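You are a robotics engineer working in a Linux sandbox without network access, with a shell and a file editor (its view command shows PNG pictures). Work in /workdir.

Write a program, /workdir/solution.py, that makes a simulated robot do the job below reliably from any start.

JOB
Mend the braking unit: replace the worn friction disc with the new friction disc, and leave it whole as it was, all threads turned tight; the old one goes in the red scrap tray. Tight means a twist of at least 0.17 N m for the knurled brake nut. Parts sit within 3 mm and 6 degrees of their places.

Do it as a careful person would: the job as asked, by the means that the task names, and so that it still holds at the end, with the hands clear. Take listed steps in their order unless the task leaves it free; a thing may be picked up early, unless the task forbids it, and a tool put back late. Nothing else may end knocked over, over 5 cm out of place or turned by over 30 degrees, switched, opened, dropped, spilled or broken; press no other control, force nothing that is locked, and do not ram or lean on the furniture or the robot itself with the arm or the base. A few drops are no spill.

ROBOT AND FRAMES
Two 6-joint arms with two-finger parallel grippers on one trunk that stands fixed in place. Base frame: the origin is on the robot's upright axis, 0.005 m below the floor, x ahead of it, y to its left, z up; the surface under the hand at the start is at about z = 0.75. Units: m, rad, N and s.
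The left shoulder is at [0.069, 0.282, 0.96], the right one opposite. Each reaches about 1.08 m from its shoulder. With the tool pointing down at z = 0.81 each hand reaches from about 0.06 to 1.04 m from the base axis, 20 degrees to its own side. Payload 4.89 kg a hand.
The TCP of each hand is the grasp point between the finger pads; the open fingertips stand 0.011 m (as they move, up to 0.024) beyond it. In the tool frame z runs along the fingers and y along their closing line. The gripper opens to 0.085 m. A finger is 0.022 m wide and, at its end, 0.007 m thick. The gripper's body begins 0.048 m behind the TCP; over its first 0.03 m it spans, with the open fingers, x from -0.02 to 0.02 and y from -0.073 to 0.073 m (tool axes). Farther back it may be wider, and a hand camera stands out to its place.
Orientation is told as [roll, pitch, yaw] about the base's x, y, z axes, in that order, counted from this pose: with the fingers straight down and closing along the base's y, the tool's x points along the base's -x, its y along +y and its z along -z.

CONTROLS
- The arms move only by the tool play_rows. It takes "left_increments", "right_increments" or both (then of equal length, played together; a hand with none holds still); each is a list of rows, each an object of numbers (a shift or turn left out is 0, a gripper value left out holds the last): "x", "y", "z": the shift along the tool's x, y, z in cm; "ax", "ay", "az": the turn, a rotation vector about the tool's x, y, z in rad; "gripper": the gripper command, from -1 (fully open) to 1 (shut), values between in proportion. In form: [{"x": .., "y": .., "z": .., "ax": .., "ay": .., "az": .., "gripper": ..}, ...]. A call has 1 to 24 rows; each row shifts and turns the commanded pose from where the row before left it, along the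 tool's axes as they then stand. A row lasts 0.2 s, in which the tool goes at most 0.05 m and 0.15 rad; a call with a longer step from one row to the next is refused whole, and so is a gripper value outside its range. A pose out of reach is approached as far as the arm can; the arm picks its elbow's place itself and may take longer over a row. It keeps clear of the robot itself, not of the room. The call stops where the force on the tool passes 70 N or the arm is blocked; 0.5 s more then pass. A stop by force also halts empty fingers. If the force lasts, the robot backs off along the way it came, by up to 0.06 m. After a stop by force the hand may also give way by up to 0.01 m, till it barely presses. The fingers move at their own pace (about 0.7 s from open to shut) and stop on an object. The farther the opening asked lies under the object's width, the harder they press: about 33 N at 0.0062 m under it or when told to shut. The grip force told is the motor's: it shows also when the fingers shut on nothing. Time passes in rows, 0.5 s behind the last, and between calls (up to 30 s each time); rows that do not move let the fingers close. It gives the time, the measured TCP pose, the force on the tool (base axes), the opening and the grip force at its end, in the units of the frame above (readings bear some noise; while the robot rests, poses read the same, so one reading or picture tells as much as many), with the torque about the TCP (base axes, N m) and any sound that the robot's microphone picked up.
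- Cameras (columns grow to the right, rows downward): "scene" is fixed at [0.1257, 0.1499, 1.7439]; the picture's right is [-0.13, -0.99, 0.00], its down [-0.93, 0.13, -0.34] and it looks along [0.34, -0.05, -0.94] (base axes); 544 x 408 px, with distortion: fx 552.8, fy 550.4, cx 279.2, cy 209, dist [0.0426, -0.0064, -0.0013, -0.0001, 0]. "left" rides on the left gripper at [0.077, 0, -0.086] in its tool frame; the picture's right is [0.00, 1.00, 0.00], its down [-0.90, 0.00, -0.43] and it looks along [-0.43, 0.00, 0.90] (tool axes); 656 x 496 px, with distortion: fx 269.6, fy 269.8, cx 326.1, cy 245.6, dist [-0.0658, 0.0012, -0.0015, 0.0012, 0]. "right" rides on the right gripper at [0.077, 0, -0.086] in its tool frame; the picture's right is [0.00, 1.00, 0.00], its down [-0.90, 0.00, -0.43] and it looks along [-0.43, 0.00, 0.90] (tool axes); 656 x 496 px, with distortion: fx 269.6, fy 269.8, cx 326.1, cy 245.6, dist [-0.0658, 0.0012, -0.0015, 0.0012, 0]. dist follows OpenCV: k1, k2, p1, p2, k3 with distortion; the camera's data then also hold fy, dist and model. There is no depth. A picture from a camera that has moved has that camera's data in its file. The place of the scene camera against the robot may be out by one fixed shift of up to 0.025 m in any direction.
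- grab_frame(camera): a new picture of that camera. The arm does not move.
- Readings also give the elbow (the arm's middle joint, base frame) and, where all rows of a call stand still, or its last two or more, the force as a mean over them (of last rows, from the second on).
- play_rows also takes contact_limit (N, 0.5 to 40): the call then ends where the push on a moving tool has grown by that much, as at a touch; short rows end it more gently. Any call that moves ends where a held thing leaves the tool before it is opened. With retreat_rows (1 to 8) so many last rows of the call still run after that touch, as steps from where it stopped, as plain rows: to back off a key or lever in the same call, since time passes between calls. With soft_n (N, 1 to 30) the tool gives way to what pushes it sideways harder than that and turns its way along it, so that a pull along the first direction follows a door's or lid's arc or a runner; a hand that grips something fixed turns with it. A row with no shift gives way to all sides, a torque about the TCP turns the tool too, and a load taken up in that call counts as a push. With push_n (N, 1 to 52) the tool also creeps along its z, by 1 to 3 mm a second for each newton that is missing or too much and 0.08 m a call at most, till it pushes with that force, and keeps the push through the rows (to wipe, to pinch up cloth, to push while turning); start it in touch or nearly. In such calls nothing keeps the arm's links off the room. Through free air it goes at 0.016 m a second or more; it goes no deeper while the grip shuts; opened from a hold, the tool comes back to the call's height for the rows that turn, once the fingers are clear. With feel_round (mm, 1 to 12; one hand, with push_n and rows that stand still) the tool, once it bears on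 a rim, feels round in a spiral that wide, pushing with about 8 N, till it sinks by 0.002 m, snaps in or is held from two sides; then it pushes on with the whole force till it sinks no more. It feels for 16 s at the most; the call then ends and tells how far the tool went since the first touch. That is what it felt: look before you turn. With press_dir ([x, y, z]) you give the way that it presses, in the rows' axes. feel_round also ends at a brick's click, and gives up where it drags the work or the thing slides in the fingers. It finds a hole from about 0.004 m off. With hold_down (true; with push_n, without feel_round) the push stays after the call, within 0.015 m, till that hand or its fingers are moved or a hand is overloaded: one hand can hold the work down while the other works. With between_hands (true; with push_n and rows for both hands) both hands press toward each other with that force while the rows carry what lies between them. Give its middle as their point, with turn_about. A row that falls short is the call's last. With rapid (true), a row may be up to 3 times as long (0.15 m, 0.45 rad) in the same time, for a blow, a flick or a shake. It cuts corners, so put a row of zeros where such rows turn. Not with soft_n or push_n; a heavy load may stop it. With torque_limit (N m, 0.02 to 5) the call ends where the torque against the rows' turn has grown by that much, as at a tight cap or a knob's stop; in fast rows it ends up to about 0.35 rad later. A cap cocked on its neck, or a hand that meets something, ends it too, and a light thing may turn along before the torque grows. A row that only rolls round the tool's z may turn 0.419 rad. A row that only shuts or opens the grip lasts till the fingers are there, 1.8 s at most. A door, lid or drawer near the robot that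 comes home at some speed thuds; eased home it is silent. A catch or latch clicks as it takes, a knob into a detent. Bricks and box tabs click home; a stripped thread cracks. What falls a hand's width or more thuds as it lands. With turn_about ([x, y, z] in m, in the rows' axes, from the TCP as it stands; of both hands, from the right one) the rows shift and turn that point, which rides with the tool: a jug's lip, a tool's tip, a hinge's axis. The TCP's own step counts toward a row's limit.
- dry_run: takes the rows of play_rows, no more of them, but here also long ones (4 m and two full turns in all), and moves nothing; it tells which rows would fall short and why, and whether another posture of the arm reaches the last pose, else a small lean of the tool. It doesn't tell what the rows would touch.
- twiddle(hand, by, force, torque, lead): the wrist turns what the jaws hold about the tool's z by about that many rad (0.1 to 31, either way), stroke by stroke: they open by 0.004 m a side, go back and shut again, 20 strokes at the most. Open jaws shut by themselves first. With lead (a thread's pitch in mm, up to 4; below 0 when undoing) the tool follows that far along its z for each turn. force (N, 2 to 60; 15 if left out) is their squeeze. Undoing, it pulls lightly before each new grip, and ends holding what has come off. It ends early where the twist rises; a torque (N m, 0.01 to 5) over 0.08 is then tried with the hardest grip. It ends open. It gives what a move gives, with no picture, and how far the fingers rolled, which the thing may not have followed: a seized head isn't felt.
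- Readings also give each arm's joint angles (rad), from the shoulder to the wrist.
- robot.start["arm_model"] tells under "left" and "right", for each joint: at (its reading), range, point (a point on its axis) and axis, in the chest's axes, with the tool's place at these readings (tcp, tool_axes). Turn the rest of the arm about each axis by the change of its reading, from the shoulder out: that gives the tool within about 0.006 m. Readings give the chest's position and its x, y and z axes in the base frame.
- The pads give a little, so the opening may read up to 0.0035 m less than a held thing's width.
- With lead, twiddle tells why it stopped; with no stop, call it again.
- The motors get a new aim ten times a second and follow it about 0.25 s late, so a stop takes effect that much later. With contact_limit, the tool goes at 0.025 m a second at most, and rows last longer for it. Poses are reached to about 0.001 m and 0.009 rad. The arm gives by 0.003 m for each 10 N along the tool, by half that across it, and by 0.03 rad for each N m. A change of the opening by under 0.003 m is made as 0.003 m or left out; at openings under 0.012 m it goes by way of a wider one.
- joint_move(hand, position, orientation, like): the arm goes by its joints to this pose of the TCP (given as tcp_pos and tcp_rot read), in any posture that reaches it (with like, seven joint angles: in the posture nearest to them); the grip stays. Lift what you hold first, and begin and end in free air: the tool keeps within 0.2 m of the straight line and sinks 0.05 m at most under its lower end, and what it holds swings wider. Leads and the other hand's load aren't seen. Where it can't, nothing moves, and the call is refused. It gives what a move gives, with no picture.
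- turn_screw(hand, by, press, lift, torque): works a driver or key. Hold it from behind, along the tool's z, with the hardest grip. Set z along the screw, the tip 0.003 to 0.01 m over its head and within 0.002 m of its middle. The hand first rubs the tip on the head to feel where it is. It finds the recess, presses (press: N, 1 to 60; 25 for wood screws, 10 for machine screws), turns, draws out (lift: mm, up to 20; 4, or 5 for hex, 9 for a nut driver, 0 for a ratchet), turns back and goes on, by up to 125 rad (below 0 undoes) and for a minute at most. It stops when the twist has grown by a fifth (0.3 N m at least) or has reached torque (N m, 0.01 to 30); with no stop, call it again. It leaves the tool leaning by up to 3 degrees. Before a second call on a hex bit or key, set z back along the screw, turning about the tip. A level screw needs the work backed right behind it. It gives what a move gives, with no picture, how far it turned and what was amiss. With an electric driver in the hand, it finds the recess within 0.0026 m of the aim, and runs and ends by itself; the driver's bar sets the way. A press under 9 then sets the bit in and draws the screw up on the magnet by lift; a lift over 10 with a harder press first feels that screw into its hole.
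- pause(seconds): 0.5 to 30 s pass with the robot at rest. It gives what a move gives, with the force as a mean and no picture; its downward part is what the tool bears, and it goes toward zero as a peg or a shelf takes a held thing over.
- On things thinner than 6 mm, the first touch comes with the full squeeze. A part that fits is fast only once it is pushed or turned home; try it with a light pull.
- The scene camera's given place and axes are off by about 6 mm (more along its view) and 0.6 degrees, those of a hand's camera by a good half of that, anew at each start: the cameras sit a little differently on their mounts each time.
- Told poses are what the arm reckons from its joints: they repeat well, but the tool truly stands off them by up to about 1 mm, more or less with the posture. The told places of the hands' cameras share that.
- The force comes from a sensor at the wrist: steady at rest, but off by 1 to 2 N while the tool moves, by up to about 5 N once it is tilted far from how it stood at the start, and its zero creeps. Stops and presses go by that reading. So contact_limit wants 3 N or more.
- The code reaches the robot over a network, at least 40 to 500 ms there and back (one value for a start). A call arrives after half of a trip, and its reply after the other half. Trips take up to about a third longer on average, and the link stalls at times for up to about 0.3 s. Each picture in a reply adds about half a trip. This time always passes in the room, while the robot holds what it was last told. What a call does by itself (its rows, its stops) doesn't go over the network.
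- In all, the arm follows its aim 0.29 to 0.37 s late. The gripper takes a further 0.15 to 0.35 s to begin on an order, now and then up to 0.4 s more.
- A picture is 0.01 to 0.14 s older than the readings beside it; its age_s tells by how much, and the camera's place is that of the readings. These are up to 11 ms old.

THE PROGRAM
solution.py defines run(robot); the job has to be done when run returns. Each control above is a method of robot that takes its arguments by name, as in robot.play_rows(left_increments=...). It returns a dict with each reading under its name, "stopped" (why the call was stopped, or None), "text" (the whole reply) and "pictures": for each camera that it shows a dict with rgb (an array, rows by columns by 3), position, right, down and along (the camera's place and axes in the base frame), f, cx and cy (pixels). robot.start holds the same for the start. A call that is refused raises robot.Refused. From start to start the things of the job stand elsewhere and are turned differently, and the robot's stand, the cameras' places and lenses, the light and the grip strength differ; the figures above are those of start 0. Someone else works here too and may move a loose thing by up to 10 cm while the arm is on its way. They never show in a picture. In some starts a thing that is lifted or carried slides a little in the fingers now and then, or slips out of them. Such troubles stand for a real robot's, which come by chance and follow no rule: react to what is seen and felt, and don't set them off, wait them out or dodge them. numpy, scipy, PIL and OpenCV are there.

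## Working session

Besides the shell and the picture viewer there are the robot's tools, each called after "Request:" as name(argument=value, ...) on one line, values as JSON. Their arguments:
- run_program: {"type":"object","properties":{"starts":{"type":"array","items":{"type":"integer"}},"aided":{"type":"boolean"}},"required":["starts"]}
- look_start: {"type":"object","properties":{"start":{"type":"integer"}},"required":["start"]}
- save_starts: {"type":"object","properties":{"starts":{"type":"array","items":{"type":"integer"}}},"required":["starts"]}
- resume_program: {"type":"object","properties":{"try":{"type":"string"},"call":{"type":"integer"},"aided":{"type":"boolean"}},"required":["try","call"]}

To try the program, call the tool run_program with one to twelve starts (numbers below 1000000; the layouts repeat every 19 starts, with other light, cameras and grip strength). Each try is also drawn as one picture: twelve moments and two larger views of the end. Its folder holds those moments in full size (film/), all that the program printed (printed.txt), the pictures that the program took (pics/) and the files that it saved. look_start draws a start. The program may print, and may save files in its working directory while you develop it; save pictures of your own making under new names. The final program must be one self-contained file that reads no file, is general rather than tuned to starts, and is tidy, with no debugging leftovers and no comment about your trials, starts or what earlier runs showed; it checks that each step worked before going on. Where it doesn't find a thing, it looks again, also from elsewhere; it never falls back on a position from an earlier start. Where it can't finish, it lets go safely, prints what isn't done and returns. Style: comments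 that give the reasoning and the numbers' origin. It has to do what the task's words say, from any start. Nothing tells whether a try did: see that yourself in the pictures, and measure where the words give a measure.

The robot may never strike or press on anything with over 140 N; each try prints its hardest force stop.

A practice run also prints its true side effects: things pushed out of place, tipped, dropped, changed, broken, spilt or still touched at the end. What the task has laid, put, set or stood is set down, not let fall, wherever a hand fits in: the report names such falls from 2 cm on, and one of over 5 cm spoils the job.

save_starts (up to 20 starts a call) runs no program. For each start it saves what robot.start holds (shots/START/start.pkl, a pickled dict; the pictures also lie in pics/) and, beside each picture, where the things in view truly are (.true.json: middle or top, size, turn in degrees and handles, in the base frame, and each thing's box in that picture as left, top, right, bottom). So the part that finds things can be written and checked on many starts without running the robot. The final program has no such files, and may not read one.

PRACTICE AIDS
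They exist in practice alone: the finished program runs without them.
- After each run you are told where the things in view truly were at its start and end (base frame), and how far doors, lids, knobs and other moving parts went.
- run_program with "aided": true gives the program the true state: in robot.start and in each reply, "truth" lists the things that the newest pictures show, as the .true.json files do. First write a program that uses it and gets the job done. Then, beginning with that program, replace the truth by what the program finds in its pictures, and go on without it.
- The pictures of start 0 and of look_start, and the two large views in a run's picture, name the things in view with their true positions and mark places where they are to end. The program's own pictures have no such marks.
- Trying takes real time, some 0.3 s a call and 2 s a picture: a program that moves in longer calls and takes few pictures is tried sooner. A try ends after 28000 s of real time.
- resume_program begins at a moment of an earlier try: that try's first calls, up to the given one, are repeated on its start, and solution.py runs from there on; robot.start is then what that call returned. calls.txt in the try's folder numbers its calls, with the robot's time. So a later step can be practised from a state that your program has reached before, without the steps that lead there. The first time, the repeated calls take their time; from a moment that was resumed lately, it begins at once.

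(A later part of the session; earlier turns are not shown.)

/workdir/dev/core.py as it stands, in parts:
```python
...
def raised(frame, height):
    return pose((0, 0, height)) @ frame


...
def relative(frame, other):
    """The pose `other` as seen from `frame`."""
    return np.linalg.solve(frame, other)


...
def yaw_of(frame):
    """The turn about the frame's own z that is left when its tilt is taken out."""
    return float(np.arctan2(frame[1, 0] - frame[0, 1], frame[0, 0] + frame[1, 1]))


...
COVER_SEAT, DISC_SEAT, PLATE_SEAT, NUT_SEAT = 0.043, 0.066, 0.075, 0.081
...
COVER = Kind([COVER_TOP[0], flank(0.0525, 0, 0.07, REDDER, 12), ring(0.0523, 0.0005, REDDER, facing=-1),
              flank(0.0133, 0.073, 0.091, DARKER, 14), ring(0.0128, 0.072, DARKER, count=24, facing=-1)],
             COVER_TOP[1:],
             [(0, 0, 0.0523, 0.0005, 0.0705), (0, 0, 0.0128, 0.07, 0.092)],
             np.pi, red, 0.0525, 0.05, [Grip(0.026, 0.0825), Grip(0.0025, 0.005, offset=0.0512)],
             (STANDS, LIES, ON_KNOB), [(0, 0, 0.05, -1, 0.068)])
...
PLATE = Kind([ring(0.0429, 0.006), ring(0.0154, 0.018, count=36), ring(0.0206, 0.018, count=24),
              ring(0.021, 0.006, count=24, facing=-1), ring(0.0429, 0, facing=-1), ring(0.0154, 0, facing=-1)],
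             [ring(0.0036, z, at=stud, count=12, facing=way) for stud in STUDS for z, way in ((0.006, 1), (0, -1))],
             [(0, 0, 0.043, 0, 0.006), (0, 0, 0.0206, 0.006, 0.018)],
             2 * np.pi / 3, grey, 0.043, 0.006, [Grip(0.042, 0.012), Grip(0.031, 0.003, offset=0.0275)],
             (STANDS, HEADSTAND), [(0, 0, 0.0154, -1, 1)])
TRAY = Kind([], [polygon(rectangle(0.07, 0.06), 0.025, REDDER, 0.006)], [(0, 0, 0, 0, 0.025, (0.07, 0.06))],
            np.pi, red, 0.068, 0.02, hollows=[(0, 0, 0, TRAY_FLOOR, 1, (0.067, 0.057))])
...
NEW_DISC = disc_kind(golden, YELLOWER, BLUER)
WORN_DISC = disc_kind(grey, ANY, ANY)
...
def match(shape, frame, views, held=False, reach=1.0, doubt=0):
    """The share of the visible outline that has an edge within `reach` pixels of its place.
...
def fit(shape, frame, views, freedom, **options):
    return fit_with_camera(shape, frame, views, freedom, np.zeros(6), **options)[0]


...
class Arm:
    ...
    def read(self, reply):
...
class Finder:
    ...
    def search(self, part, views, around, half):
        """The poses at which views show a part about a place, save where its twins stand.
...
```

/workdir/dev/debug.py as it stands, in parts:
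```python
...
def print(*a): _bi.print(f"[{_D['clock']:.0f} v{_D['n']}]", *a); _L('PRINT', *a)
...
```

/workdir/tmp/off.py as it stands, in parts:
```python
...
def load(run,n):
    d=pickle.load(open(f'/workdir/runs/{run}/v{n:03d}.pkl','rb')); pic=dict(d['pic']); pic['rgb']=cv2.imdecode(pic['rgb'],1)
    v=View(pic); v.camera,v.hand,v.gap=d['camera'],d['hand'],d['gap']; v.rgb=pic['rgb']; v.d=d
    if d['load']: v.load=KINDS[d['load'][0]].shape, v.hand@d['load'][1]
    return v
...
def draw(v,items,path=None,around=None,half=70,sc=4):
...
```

```bash
cd /workdir && cat > tmp/t42.py <<'E'
exec(open('/workdir/tmp/off.py').read())
import re,collections
S=collections.defaultdict(list)
K={'the cover':(COVER,COVER_SEAT),'the pressure plate':(PLATE,PLATE_SEAT),'the new disc':(NEW_DISC,DISC_SEAT),'the worn disc':(WORN_DISC,DISC_SEAT)}
for r in sorted(glob.glob('/workdir/runs/0[12][0-9]_start*/log.txt')):
    name=r.split('/')[-2]
    if int(name[:3])<15: continue
    for l in open(r):
        m=re.search(r"view v(\d+) (.*)",l)
        if m: n,ctx=int(m[1]),m[2]
        m=re.search(r'\] seated (.*) (True|False) ',l)
        if m:
            try: v=load(name,n)
            except FileNotFoundError: continue
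            k,h=K[m[1]]; seat=raised(v.d['unit'],h)
            fr=fit(k.shape,seat,[v],[0.003,0.003,0,0,0,0.1],reaches=(5,3,2,1.5)); e=relative(seat,fr)
            S[m[1],m[2],ctx].append((match(k.shape,fr,[v]),np.linalg.norm(e[:3,3])*1e3,abs(np.degrees(yaw_of(e))),name,n))
pickle.dump(dict(S),open('/workdir/tmp/seated.pkl','wb'))
for k in sorted(S):
    a=S[k]; print(k,len(a))
    for i,nm in enumerate(('q','mm','deg')):
        b=sorted(a,key=lambda x:x[i],reverse=(i>0)==(k[1]=='True'))
        if k[1]=='True' or i==0: print('   ',nm,'med %.2f'%b[len(b)//2][i],['%.2f %.1f %.1f %s/%s:%d'%(*x[:3],x[3][:3],x[3][9:],x[4]) for x in b[:4]])
E
python3 tmp/t42.py; grep -H "inspect the scrap tray" runs/02[345]*/log.txt runs/017*/log.txt | awk -F'[][]' '{split($6,a,","); if (a[1]<0.85||a[2]<0.85||a[3]<0.85) print}' | cut -c1-170
```

```text
('the cover', 'False', "['install', 'locate_unit']") 1
    q med 0.09 ['0.09 0.5 1.6 015/38:130']
('the cover', 'False', "['take_off', 'locate_unit']") 45
    q med 0.11 ['0.20 2.1 1.5 018/59:132', '0.20 2.7 0.0 018/59:95', '0.18 2.4 0.5 018/59:58', '0.17 2.0 0.6 018/59:169']
('the cover', 'True', "['attempt', 'install']") 74
    q med 0.95 ['0.85 0.6 0.1 019/62:148', '0.86 0.8 0.5 023/93:168', '0.87 0.8 0.2 017/108:147', '0.88 0.5 0.1 025/128:89']
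    mm med 0.68 ['0.95 1.2 0.3 025/124:89', '0.90 1.2 0.3 019/59:171', '0.91 1.1 0.5 019/75:240', '0.95 1.1 0.2 024/110:87']
    deg med 0.17 ['0.86 0.8 0.5 023/93:168', '0.95 0.7 0.5 023/81:162', '0.96 0.8 0.5 017/113:96', '0.91 1.1 0.5 019/75:240']
('the cover', 'True', "['take_off', 'locate_unit']") 111
    q med 0.97 ['0.92 0.5 1.2 015/41:27', '0.93 0.4 3.9 015/43:27', '0.93 0.1 0.0 018/65:19', '0.94 0.3 0.0 025/141:22']
    mm med 0.21 ['0.97 0.5 0.0 015/51:19', '0.92 0.5 1.2 015/41:27', '0.95 0.5 2.1 017/102:27', '0.96 0.5 0.0 017/102:19']
    deg med 0.02 ['0.93 0.4 3.9 015/43:27', '0.95 0.5 2.1 017/102:27', '0.92 0.5 1.2 015/41:27', '0.97 0.2 0.1 020/65:22']
('the new disc', 'False', "['install', 'locate_unit']") 37
    q med 0.18 ['0.25 2.3 0.4 023/86:93', '0.24 2.0 0.6 019/72:68', '0.23 2.1 1.9 019/75:92', '0.23 1.9 0.6 020/60:73']
('the new disc', 'True', "['attempt', 'install']") 72
    q med 0.84 ['0.78 0.7 1.1 023/61:108', '0.78 0.1 1.3 020/60:82', '0.79 0.4 0.9 023/93:86', '0.79 0.4 0.2 015/41:91']
    mm med 0.23 ['0.85 0.8 0.4 020/58:133', '0.78 0.7 1.1 023/61:108', '0.85 0.6 0.7 017/109:51', '0.85 0.5 1.0 020/63:105']
    deg med 0.68 ['0.84 0.4 2.3 023/76:80', '0.81 0.3 2.1 025/126:78', '0.81 0.1 2.1 017/104:49', '0.86 0.1 2.1 019/66:68']
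('the pressure plate', 'False', "['install', 'locate_unit']") 28
    q med 0.36 ['0.50 0.5 0.9 020/71:88', '0.46 0.3 0.2 020/61:95', '0.45 0.1 0.6 023/61:114', '0.44 0.6 0.9 023/74:105']
('the pressure plate', 'False', "['take_off', 'locate_unit']") 66
    q med 0.42 ['0.52 0.8 0.6 019/57:34', '0.52 0.9 0.7 020/74:46', '0.52 0.9 0.2 016/68:61', '0.52 1.5 0.6 019/65:68']
('the pressure plate', 'True', "['attempt', 'install']") 70
    q med 0.76 ['0.63 0.5 0.0 024/123:61', '0.65 0.7 0.0 025/133:59', '0.65 0.3 0.4 017/104:56', '0.66 0.3 0.2 023/93:109']
    mm med 0.53 ['0.69 1.2 0.4 019/57:128', '0.81 1.1 0.3 019/71:167', '0.77 1.0 0.0 015/51:79', '0.76 1.0 0.3 019/59:143']
    deg med 0.17 ['0.78 0.3 1.0 020/73:204', '0.74 0.4 0.8 017/107:56', '0.70 0.9 0.8 023/76:104', '0.77 0.5 0.6 025/132:87']
('the pressure plate', 'True', "['take_off', 'locate_unit']") 90
    q med 0.78 ['0.62 0.2 0.0 017/109:34', '0.70 0.4 0.0 017/101:41', '0.70 0.3 0.3 017/104:32', '0.72 0.1 0.0 024/121:35']
    mm med 0.20 ['0.86 1.4 0.0 015/41:55', '0.80 0.7 0.3 019/65:58', '0.79 0.5 0.2 020/56:43', '0.84 0.5 0.3 016/72:59']
    deg med 0.17 ['0.79 0.0 0.9 016/71:34', '0.75 0.2 0.6 017/102:49', '0.76 0.3 0.6 023/74:44', '0.77 0.3 0.6 016/59:41']
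('the worn disc', 'False', "['take_off', 'locate_unit']") 53
    q med 0.21 ['0.34 1.9 1.3 015/41:64', '0.31 1.5 1.0 020/63:71', '0.31 2.4 1.3 020/65:84', '0.31 2.2 0.3 023/86:75']
('the worn disc', 'True', "['take_off', 'locate_unit']") 136
    q med 0.93 ['0.85 0.2 2.3 023/93:55', '0.85 0.2 2.6 025/131:40', '0.86 0.5 3.6 017/104:37', '0.87 0.1 2.6 023/76:49']
    mm med 0.24 ['0.94 1.4 2.7 023/58:55', '0.91 0.8 1.9 016/57:74', '0.89 0.8 3.3 020/61:58', '0.89 0.8 3.0 023/61:58']
    deg med 2.19 ['0.86 0.5 3.6 017/104:37', '0.93 0.5 3.6 024/123:42', '0.93 0.1 3.4 025/126:66', '0.89 0.1 3.4 025/133:40']
runs/023_start76/log.txt:[663] inspect the scrap tray True [ 0.5872 -0.1445  0.7469] y-81.6 t0.0 [0.8, 0.91, 0.91] ERR [ 1.2 -0.5 -1.6] yaw 0.4 truetilt 0
runs/023_start84/log.txt:[946] inspect the scrap tray True [ 0.7387 -0.1828  0.7402] y38.8 t0.0 [0.91, 0.84, 0.91] ERR [-0.3  0.2 -1.3] yaw -0.2 truetilt 0
runs/023_start93/log.txt:[716] inspect the scrap tray True [ 0.536  -0.2042  0.7475] y86.5 t0.0 [0.78, 0.91, 0.91] ERR [ 2.   0.8 -0. ] yaw -0.5 truetilt 0
runs/024_start118/log.txt:[120] inspect the scrap tray True [ 0.5406 -0.2035  0.736 ] y-90.8 t0.0 [0.72, 0.91, 0.87] 
runs/024_start123/log.txt:[128] inspect the scrap tray True [ 0.9073 -0.1017  0.7353] y-69.9 t2.4 [0.72, 0.69, 0.7] 
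runs/024_start123/log.txt:[557] inspect the scrap tray True [ 0.9072 -0.1021  0.7359] y-69.5 t0.0 [0.67, 0.51, 0.63] 
runs/025_start126/log.txt:[117] inspect the scrap tray True [ 0.9278 -0.1545  0.7495] y-59.0 t0.0 [0.67, 0.5, 0.83] 
runs/025_start126/log.txt:[501] inspect the scrap tray False
runs/025_start126/log.txt:[532] inspect the scrap tray False
runs/025_start126/log.txt:[557] inspect the scrap tray False
runs/025_start126/log.txt:[579] inspect the scrap tray False
runs/025_start126/log.txt:[620] inspect the scrap tray True [ 0.9283 -0.1543  0.7492] y-59.1 t0.0 [0.83, 0.42, 0.71] 
runs/025_start128/log.txt:[120] inspect the scrap tray True [ 0.7197 -0.2231  0.7442] y71.9 t0.0 [0.91, 0.78, 0.91] 
runs/025_start128/log.txt:[509] inspect the scrap tray True [ 0.7198 -0.223   0.7441] y72.0 t0.0 [0.91, 0.79, 0.9] 
runs/025_start132/log.txt:[502] inspect the scrap tray True [ 0.6101 -0.2028  0.7425] y36.1 t0.0 [0.84, 0.84, 0.84] 
runs/017_start104/log.txt:[100] inspect the scrap tray True [ 0.9071 -0.1024  0.7485] y-69.3 t0.0 [0.69, 0.55, 0.74] 
runs/017_start104/log.txt:[484] inspect the scrap tray True [ 0.9075 -0.1025  0.7482] y-69.4 t0.0 [0.65, 0.52, 0.66] 
runs/017_start106/log.txt:[101] inspect the scrap tray True [ 0.793  -0.1711  0.7525] y-74.4 t0.0 [0.9, 0.85, 0.72] 
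runs/017_start107/log.txt:[87] inspect the scrap tray True [ 0.9242 -0.1478  0.7534] y-59.3 t0.0 [0.44, 0.6, 0.67] 
runs/017_start107/log.txt:[443] inspect the scrap tray True [ 0.924  -0.1471  0.7534] y-59.3 t0.0 [0.34, 0.66, 0.67] 
runs/017_start108/log.txt:[760] inspect the scrap tray True [ 0.6307 -0.1343  0.74  ] y45.1 t0.0 [0.91, 0.84, 0.91] 
runs/017_start109/log.txt:[108] inspect the scrap tray True [ 0.7192 -0.2235  0.7429] y72.3 t0.0 [0.9, 0.78, 0.91] 
runs/017_start109/log.txt:[505] inspect the scrap tray True [ 0.7192 -0.2236  0.7427] y72.3 t0.0 [0.91, 0.78, 0.83] 
```

```bash
cd /workdir && grep -v '^\[[0-9]*\]    \.' runs/025_start126/log.txt | awk -F'[][]' '$2>=95 && $2<=118 || $2>=485 && $2<=680' | cut -c1-210; grep -B3 "inspect the scrap" runs/024_start123/log.txt | grep view;  grep -v '^\[[0-9]*\]    \.' runs/024_start123/log.txt | grep -B3 "inspect the scrap" | cut -c1-100
```

```text
[98]   view v016 ['locate', 'survey']
[101]   view v017 ['locate', 'survey']
[101] search the scrap tray [('[ 0.9262 -0.1536  0.7508] y-59.6 t4.1', [0.72, 0.88], '')]
[109]   view v018 ['locate', 'inspect']
[113]   view v019 ['locate', 'inspect']
[117]   view v020 ['locate', 'inspect']
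[117] search the scrap tray [('[ 0.9278 -0.1545  0.7495] y-59.0 t0.0', [0.67, 0.5, 0.83], '')]
[117] inspect the scrap tray True [ 0.9278 -0.1545  0.7495] y-59.0 t0.0 [0.67, 0.5, 0.83] 
[117] === done find the scrap tray real 104
[485] === done take the pressure plate off real 521
[492]   view v037 ['locate', 'inspect']
[496]   view v038 ['locate', 'inspect']
[501]   view v039 ['locate', 'inspect']
[501] search the scrap tray []
[501] inspect the scrap tray False
[508]   view v040 ['locate', 'survey']
[511]   view v041 ['locate', 'survey']
[511] search the scrap tray []
[515]   view v042 ['locate', 'survey']
[518]   view v043 ['locate', 'survey']
[518] search the scrap tray [('[ 0.9298 -0.1545  0.7481] y-59.0 t3.0', [0.72, 0.83], '')]
[523]   view v044 ['locate', 'inspect']
[527]   view v045 ['locate', 'inspect']
[532]   view v046 ['locate', 'inspect']
[532] search the scrap tray []
[532] inspect the scrap tray False
[539]   view v047 ['locate', 'survey']
[541]   view v048 ['locate', 'survey']
[541] search the scrap tray [('[ 0.9272 -0.154   0.7498] y-59.4 t4.2', [0.72, 0.81], '')]
[549]   view v049 ['locate', 'inspect']
[553]   view v050 ['locate', 'inspect']
[557]   view v051 ['locate', 'inspect']
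[557] search the scrap tray []
[557] inspect the scrap tray False
[563]   view v052 ['locate', 'survey']
[565]   view v053 ['locate', 'survey']
[565] search the scrap tray [('[ 0.9291 -0.1544  0.7496] y-59.0 t2.3', [0.66, 0.86], '')]
[570]   view v054 ['locate', 'inspect']
[574]   view v055 ['locate', 'inspect']
[579]   view v056 ['locate', 'inspect']
[579] search the scrap tray []
[579] inspect the scrap tray False
[587]   view v057 ['locate', 'survey']
[590]   view v058 ['locate', 'survey']
[590] search the scrap tray []
[594]   view v059 ['locate', 'survey']
[597]   view v060 ['locate', 'survey']
[597] search the scrap tray []
[602]   view v061 ['locate', 'survey']
[605]   view v062 ['locate', 'survey']
[605] search the scrap tray [('[ 0.9225 -0.1523  0.7509] y-160.5 t22.5', [0.72, 0.61], '')]
[611]   view v063 ['locate', 'inspect']
[616]   view v064 ['locate', 'inspect']
[620]   view v065 ['locate', 'inspect']
[620] search the scrap tray [('[ 0.9283 -0.1543  0.7492] y-59.1 t0.0', [0.83, 0.42, 0.71], '')]
[620] inspect the scrap tray True [ 0.9283 -0.1543  0.7492] y-59.1 t0.0 [0.83, 0.42, 0.71] 
[626]   view v066 ['take_off', 'locate_unit']
[626] unit True [0.8328 0.1385 0.7496] y-47.1 t0.0 q [0.88] 
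[626] seated the worn disc True [0.98] 
[626] grasp the worn disc [-0.0046 -0.0012  0.037 ] y15.0 t33.8 0.028 hand [0.8287 0.1411 0.8526] y-32.1 t33.8 room 0.0033
[642] placing the worn disc 1 hand [ 0.9244 -0.1524  0.7902] y-26.1 t33.8 part [ 0.9283 -0.1543  0.7531] y-41.1 t0.0
[647]   view v067 ['attempt', 'scrap_worn_disc']
[647] placing the worn disc 1 hand [ 0.9244 -0.1524  0.7902] y-26.1 t33.8 part [ 0.9283 -0.1543  0.7531] y-41.1 t0.0
[650]   view v068 ['scrap_worn_disc', 'set_down']
[650] grip the worn disc slid False [-0.0172  0.0002 -0.0333] y-15.3 t33.8 q [0.86] 
[665]   view v069 ['locate', 'inspect']
[670]   view v070 ['locate', 'inspect']
[674]   view v071 ['locate', 'inspect']
[674] inspect the worn disc True [ 0.928  -0.1546  0.7539] y-38.7 t0.0 [0.97, 0.94, 0.95] 
[674] === done put the worn disc in the scrap tray real 675
[679]   view v072 ['install', 'locate_unit']
[679] unit True [0.8327 0.1386 0.7496] y-47.1 t0.0 q [0.86] 
[128]   view v020 ['locate', 'inspect']
[557]   view v041 ['locate', 'inspect']
[124]   view v019 ['locate', 'inspect']
[128]   view v020 ['locate', 'inspect']
[128] search the scrap tray [('[ 0.9073 -0.1017  0.7353] y-69.9 t2.4', [0.72, 0.69, 0.7], '')]
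[128] inspect the scrap tray True [ 0.9073 -0.1017  0.7353] y-69.9 t2.4 [0.72, 0.69, 0.7] 
--
[552]   view v040 ['locate', 'inspect']
[557]   view v041 ['locate', 'inspect']
[557] search the scrap tray [('[ 0.9072 -0.1021  0.7359] y-69.5 t0.0', [0.67, 0.51, 0.63], '')]
[557] inspect the scrap tray True [ 0.9072 -0.1021  0.7359] y-69.5 t0.0 [0.67, 0.51, 0.63] 
```

```bash
cd /workdir && cat > tmp/t43.py <<'E'
exec(open('/workdir/tmp/off.py').read())
rows=[]
for run,ns,last in (('025_start126',(37,38,39),66),('024_start123',(39,40,41),42),('025_start126',(69,70,71),66)):
    fr=load(run,last).d['frames']['the scrap tray']
    rows.append(np.hstack([draw(load(run,n),[(TRAY.shape,fr)],sc=1) for n in ns]))
    print([round(match(TRAY.shape,fr,[load(run,n)]),2) for n in ns], match(TRAY.shape,fr,[load(run,n) for n in ns],reach=4.0))
cv2.imwrite('/workdir/tmp/m.png',np.vstack(rows))
E
python3 tmp/t43.py
```

```text
[0.71, 0.41, 0.71] 0.7535545023696683
[0.67, 0.51, 0.63] 0.7142857142857143
[0.68, 0.4, 0.7] 0.7380952380952381
```

View /workdir/tmp/m.png

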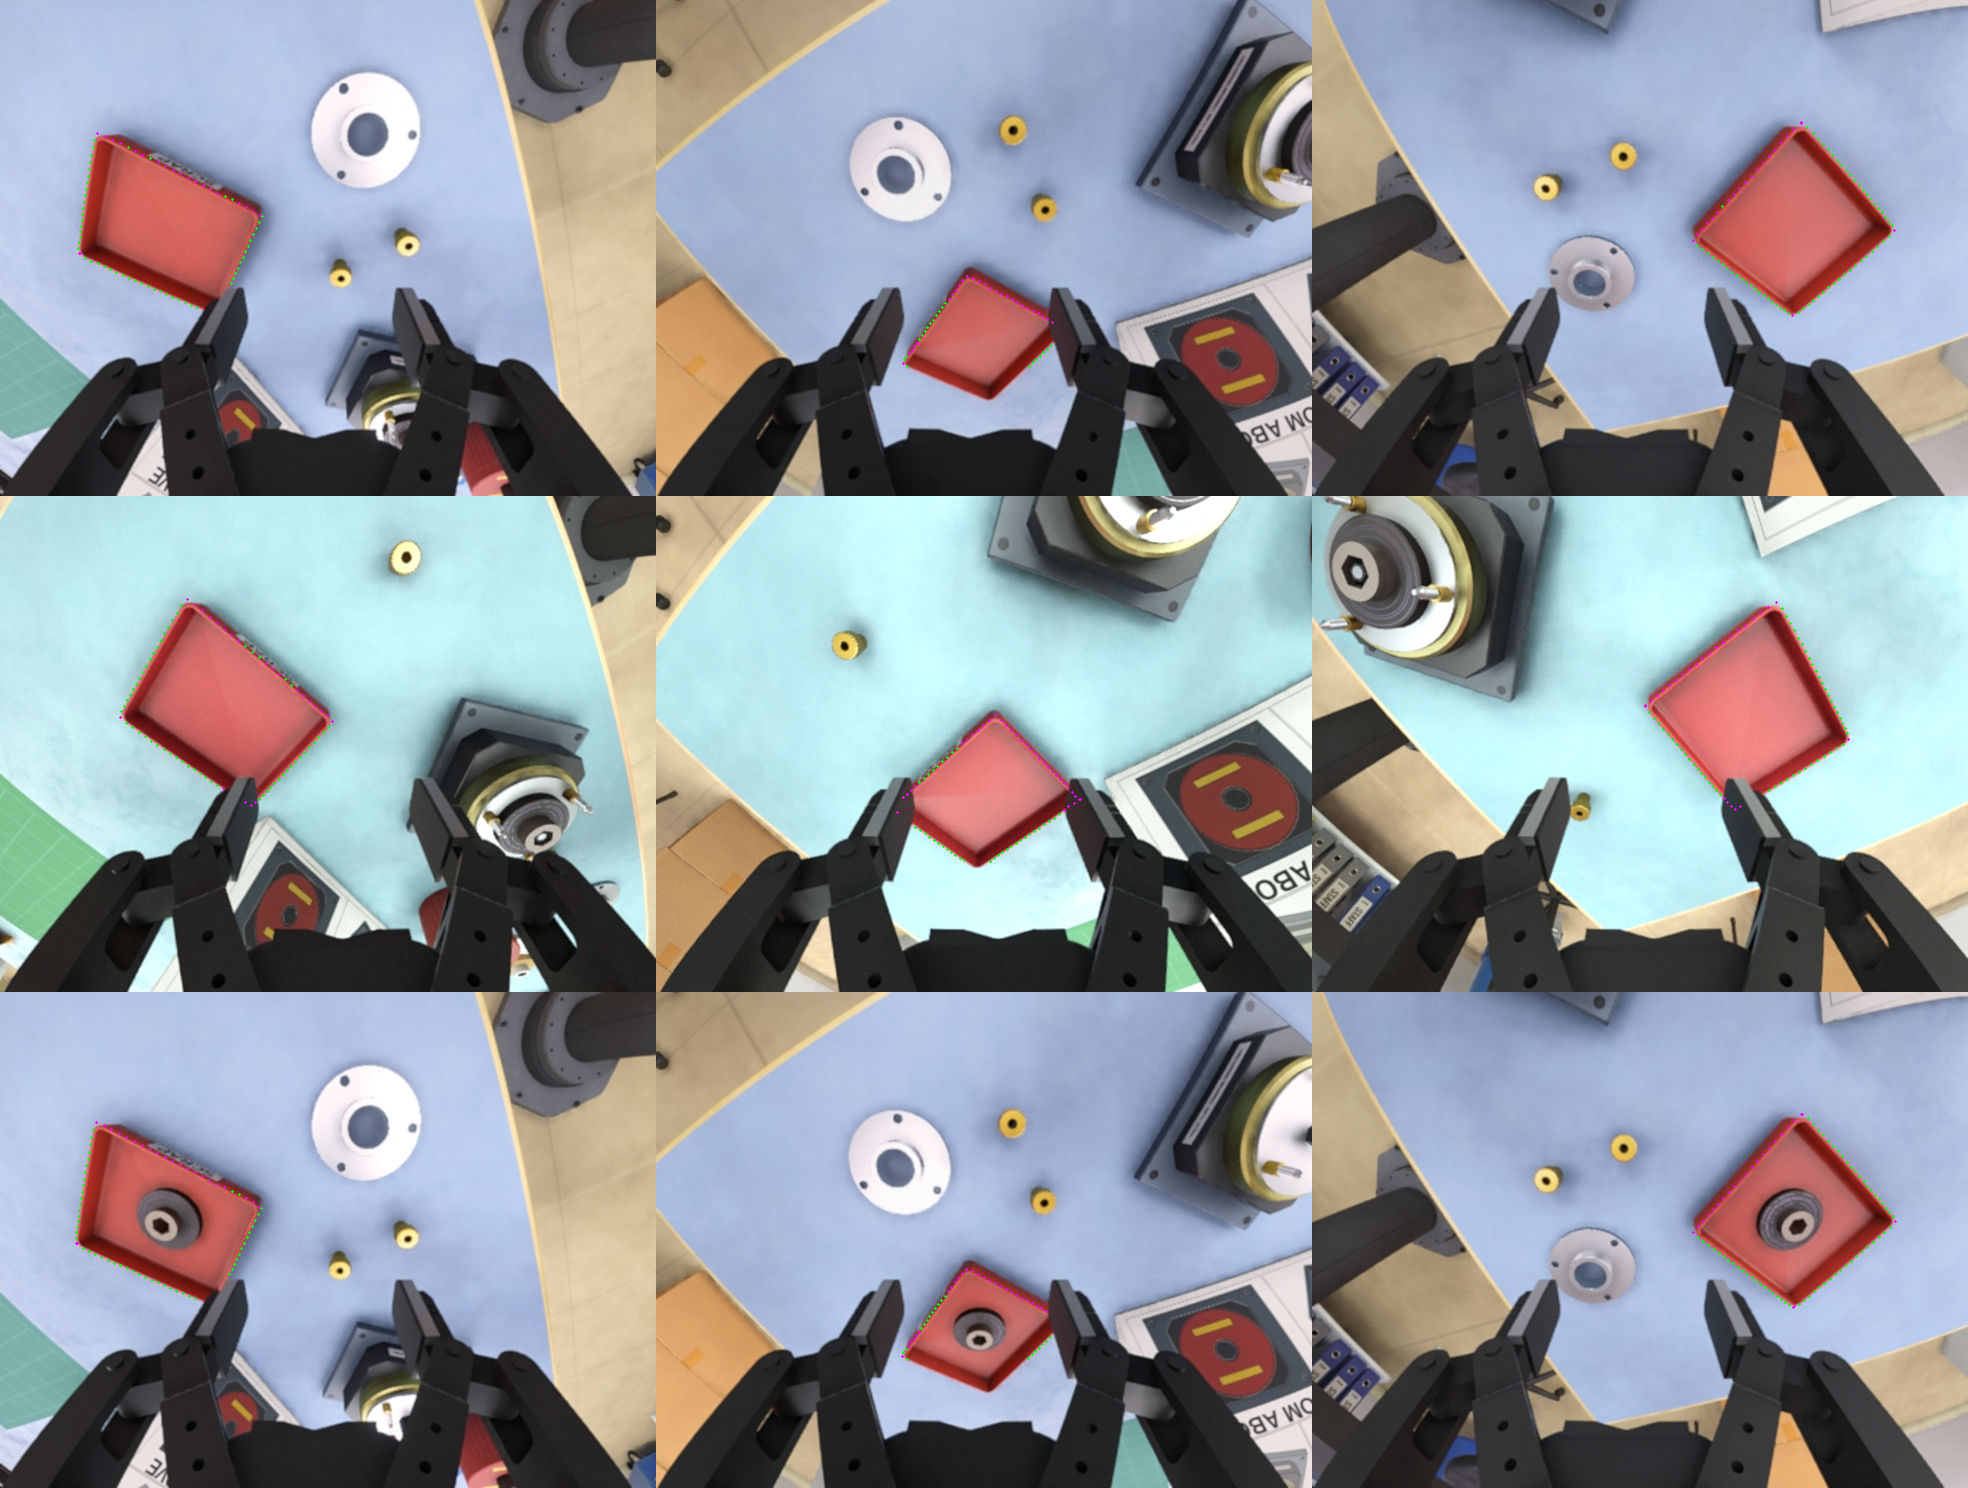

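```bash
cd /workdir && cat dev/p1_shapes.py; cat tmp/sub.py
```

```text
# ---------------------------------------------------------------------------------------- shapes
# Sizes (m) are the parts' own, measured with the jaws and in calibrated pictures.

# How the colour inside an outline differs from the colour outside it, as RGB weights.
ANY = (0, 0, 0)
DARKER = (-0.58, -0.58, -0.58)
GREENER = (0, 1, 0)
BLUER = (0, 0, 1)
REDDER = (0.82, -0.41, -0.41)
YELLOWER = (0.55, 0.25, -0.8)


def ring(radius, z, tint=ANY, at=(0, 0), count=48, facing=1):
    """Samples of a circle, one a row: point, outward normal, tint, facing.

    `facing` is 1 for the rim of a top face, -1 for that of an underside, and 0 on a smooth flank.
    """
    angles = (np.arange(count) + 0.5) * 2 * np.pi / count
    normals = np.c_[np.cos(angles), np.sin(angles), np.zeros(count)]
    return np.c_[normals * radius + (*at, z), normals, np.tile((*tint, facing), (count, 1))]


def flank(radius, foot, top, tint=ANY, count=5):
    """Samples all over a cylinder's side; those on its skyline serve as outline."""
    heights = foot + (np.arange(count) + 0.5) * (top - foot) / count
    return np.vstack([ring(radius, z, tint, facing=0) for z in heights])


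def polygon(corners, z, tint=ANY, spacing=0.004):
    """Samples of a counter-clockwise polygon, keeping off the corners, which pictures blur."""
    corners = np.array(corners, float)
    rows = []
    for a, b in zip(corners, np.roll(corners, -1, axis=0)):
        length = np.linalg.norm(b - a)
        along = (b - a) / length
        for s in np.linspace(0.0014, length - 0.0014, max(3, round(length / spacing))):
            rows.append([*(a + along * s), z, along[1], -along[0], 0, *tint, 1])
    return np.array(rows)


def rectangle(half_x, half_y, y=0.0):
    return [(half_x, y - half_y), (half_x, y + half_y), (-half_x, y + half_y), (-half_x, y - half_y)]


def on_circle(radius, count):
    """Points spaced evenly round a circle, the first on the y axis."""
    angles = np.pi / 2 + np.arange(count) * 2 * np.pi / count
    return radius * np.c_[np.cos(angles), np.sin(angles)]


def distances(points, solids, frame):
    """How far points lie outside of solids that stand in a frame.

    A solid is a cylinder (x, y, radius, foot, top); two half widths more make it a rounded box.
    """
    points = apply(np.linalg.inv(frame), points)
    result = np.inf
    for x, y, radius, foot, top, *half in solids:
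        outside = np.abs(points[:, :2] - (x, y)) - (half or 0)
        beside = np.linalg.norm(np.maximum(outside, 0), axis=1) + np.minimum(outside.max(1), 0) - radius
        over = np.maximum(foot - points[:, 2], points[:, 2] - top)
        result = np.minimum(result, np.where(np.minimum(beside, over) > 0, np.hypot(beside, over),
                                             np.maximum(beside, over)))
    return result


class Shape:
    """Outlines to look for, and the cylinders (x, y, radius, foot, top) that can hide them."""

    def __init__(self, outlines, solids):
        self.points, self.normals, self.tints, self.facing = np.hsplit(np.vstack(outlines), (3, 6, 9))
        self.tangents = np.where(self.facing, np.cross(UP, self.normals), UP)
        self.solids = solids

    def outline(self, eye):
        """The samples that show as edges to an eye in the shape's frame, and their ways outward."""
        rays = eye - self.points
        rays /= np.linalg.norm(rays, axis=1, keepdims=True)
        skyline = np.abs((rays * self.normals).sum(1)) < np.pi / 48 * np.hypot(rays[:, 0], rays[:, 1])
        end_on = np.abs((rays * self.tangents).sum(1)) > 0.93
        index = np.flatnonzero((skyline | (self.facing[:, 0] != 0)) & ~end_on)
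        index = index[~self.hides(self.points[index], eye)]
        turned_away = (self.facing != 0) & (self.facing * rays[:, 2:] < 0.1)
        outward = np.where(turned_away, self.facing * UP, self.normals)
        if abs(rays[:, 2].mean()) < 0.6:
            # Faces seen at a glancing angle mirror the room; only the silhouette is sure to show.
            index = index[~self.hides((self.points + 0.001 * outward - 0.05 * rays)[index], eye)]
        return index, outward[index]

    def hides(self, points, eye):
        """Which points are hidden from the eye by this shape; both in the shape's frame."""
        rays = eye - points
        rise = np.where(np.abs(rays[:, 2]) < 1e-9, 1e-9, rays[:, 2])
        hidden = np.zeros(len(points), bool)
        for x, y, radius, foot, top, *_ in self.solids:
            a, b = (foot - points[:, 2]) / rise, (top - points[:, 2]) / rise
            enter, leave = np.maximum(np.minimum(a, b), 0), np.maximum(a, b)
            start = points[:, :2] - (x, y)
            nearest = -(start * rays[:, :2]).sum(1) / ((rays[:, :2] ** 2).sum(1) + 1e-12)
            nearest = np.clip(nearest, enter, leave)[:, None]
            miss = np.linalg.norm(start + nearest * rays[:, :2], axis=1)
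            hidden |= (leave > 1e-4) & (miss < radius - 0.0002)
        return hidden
def sub(path, old, new, count=1):
    path='/workdir/dev/'+path+'.py'
    s=open(path).read(); assert old in s, (path, old); open(path,'w').write(s.replace(old,new,count))
```

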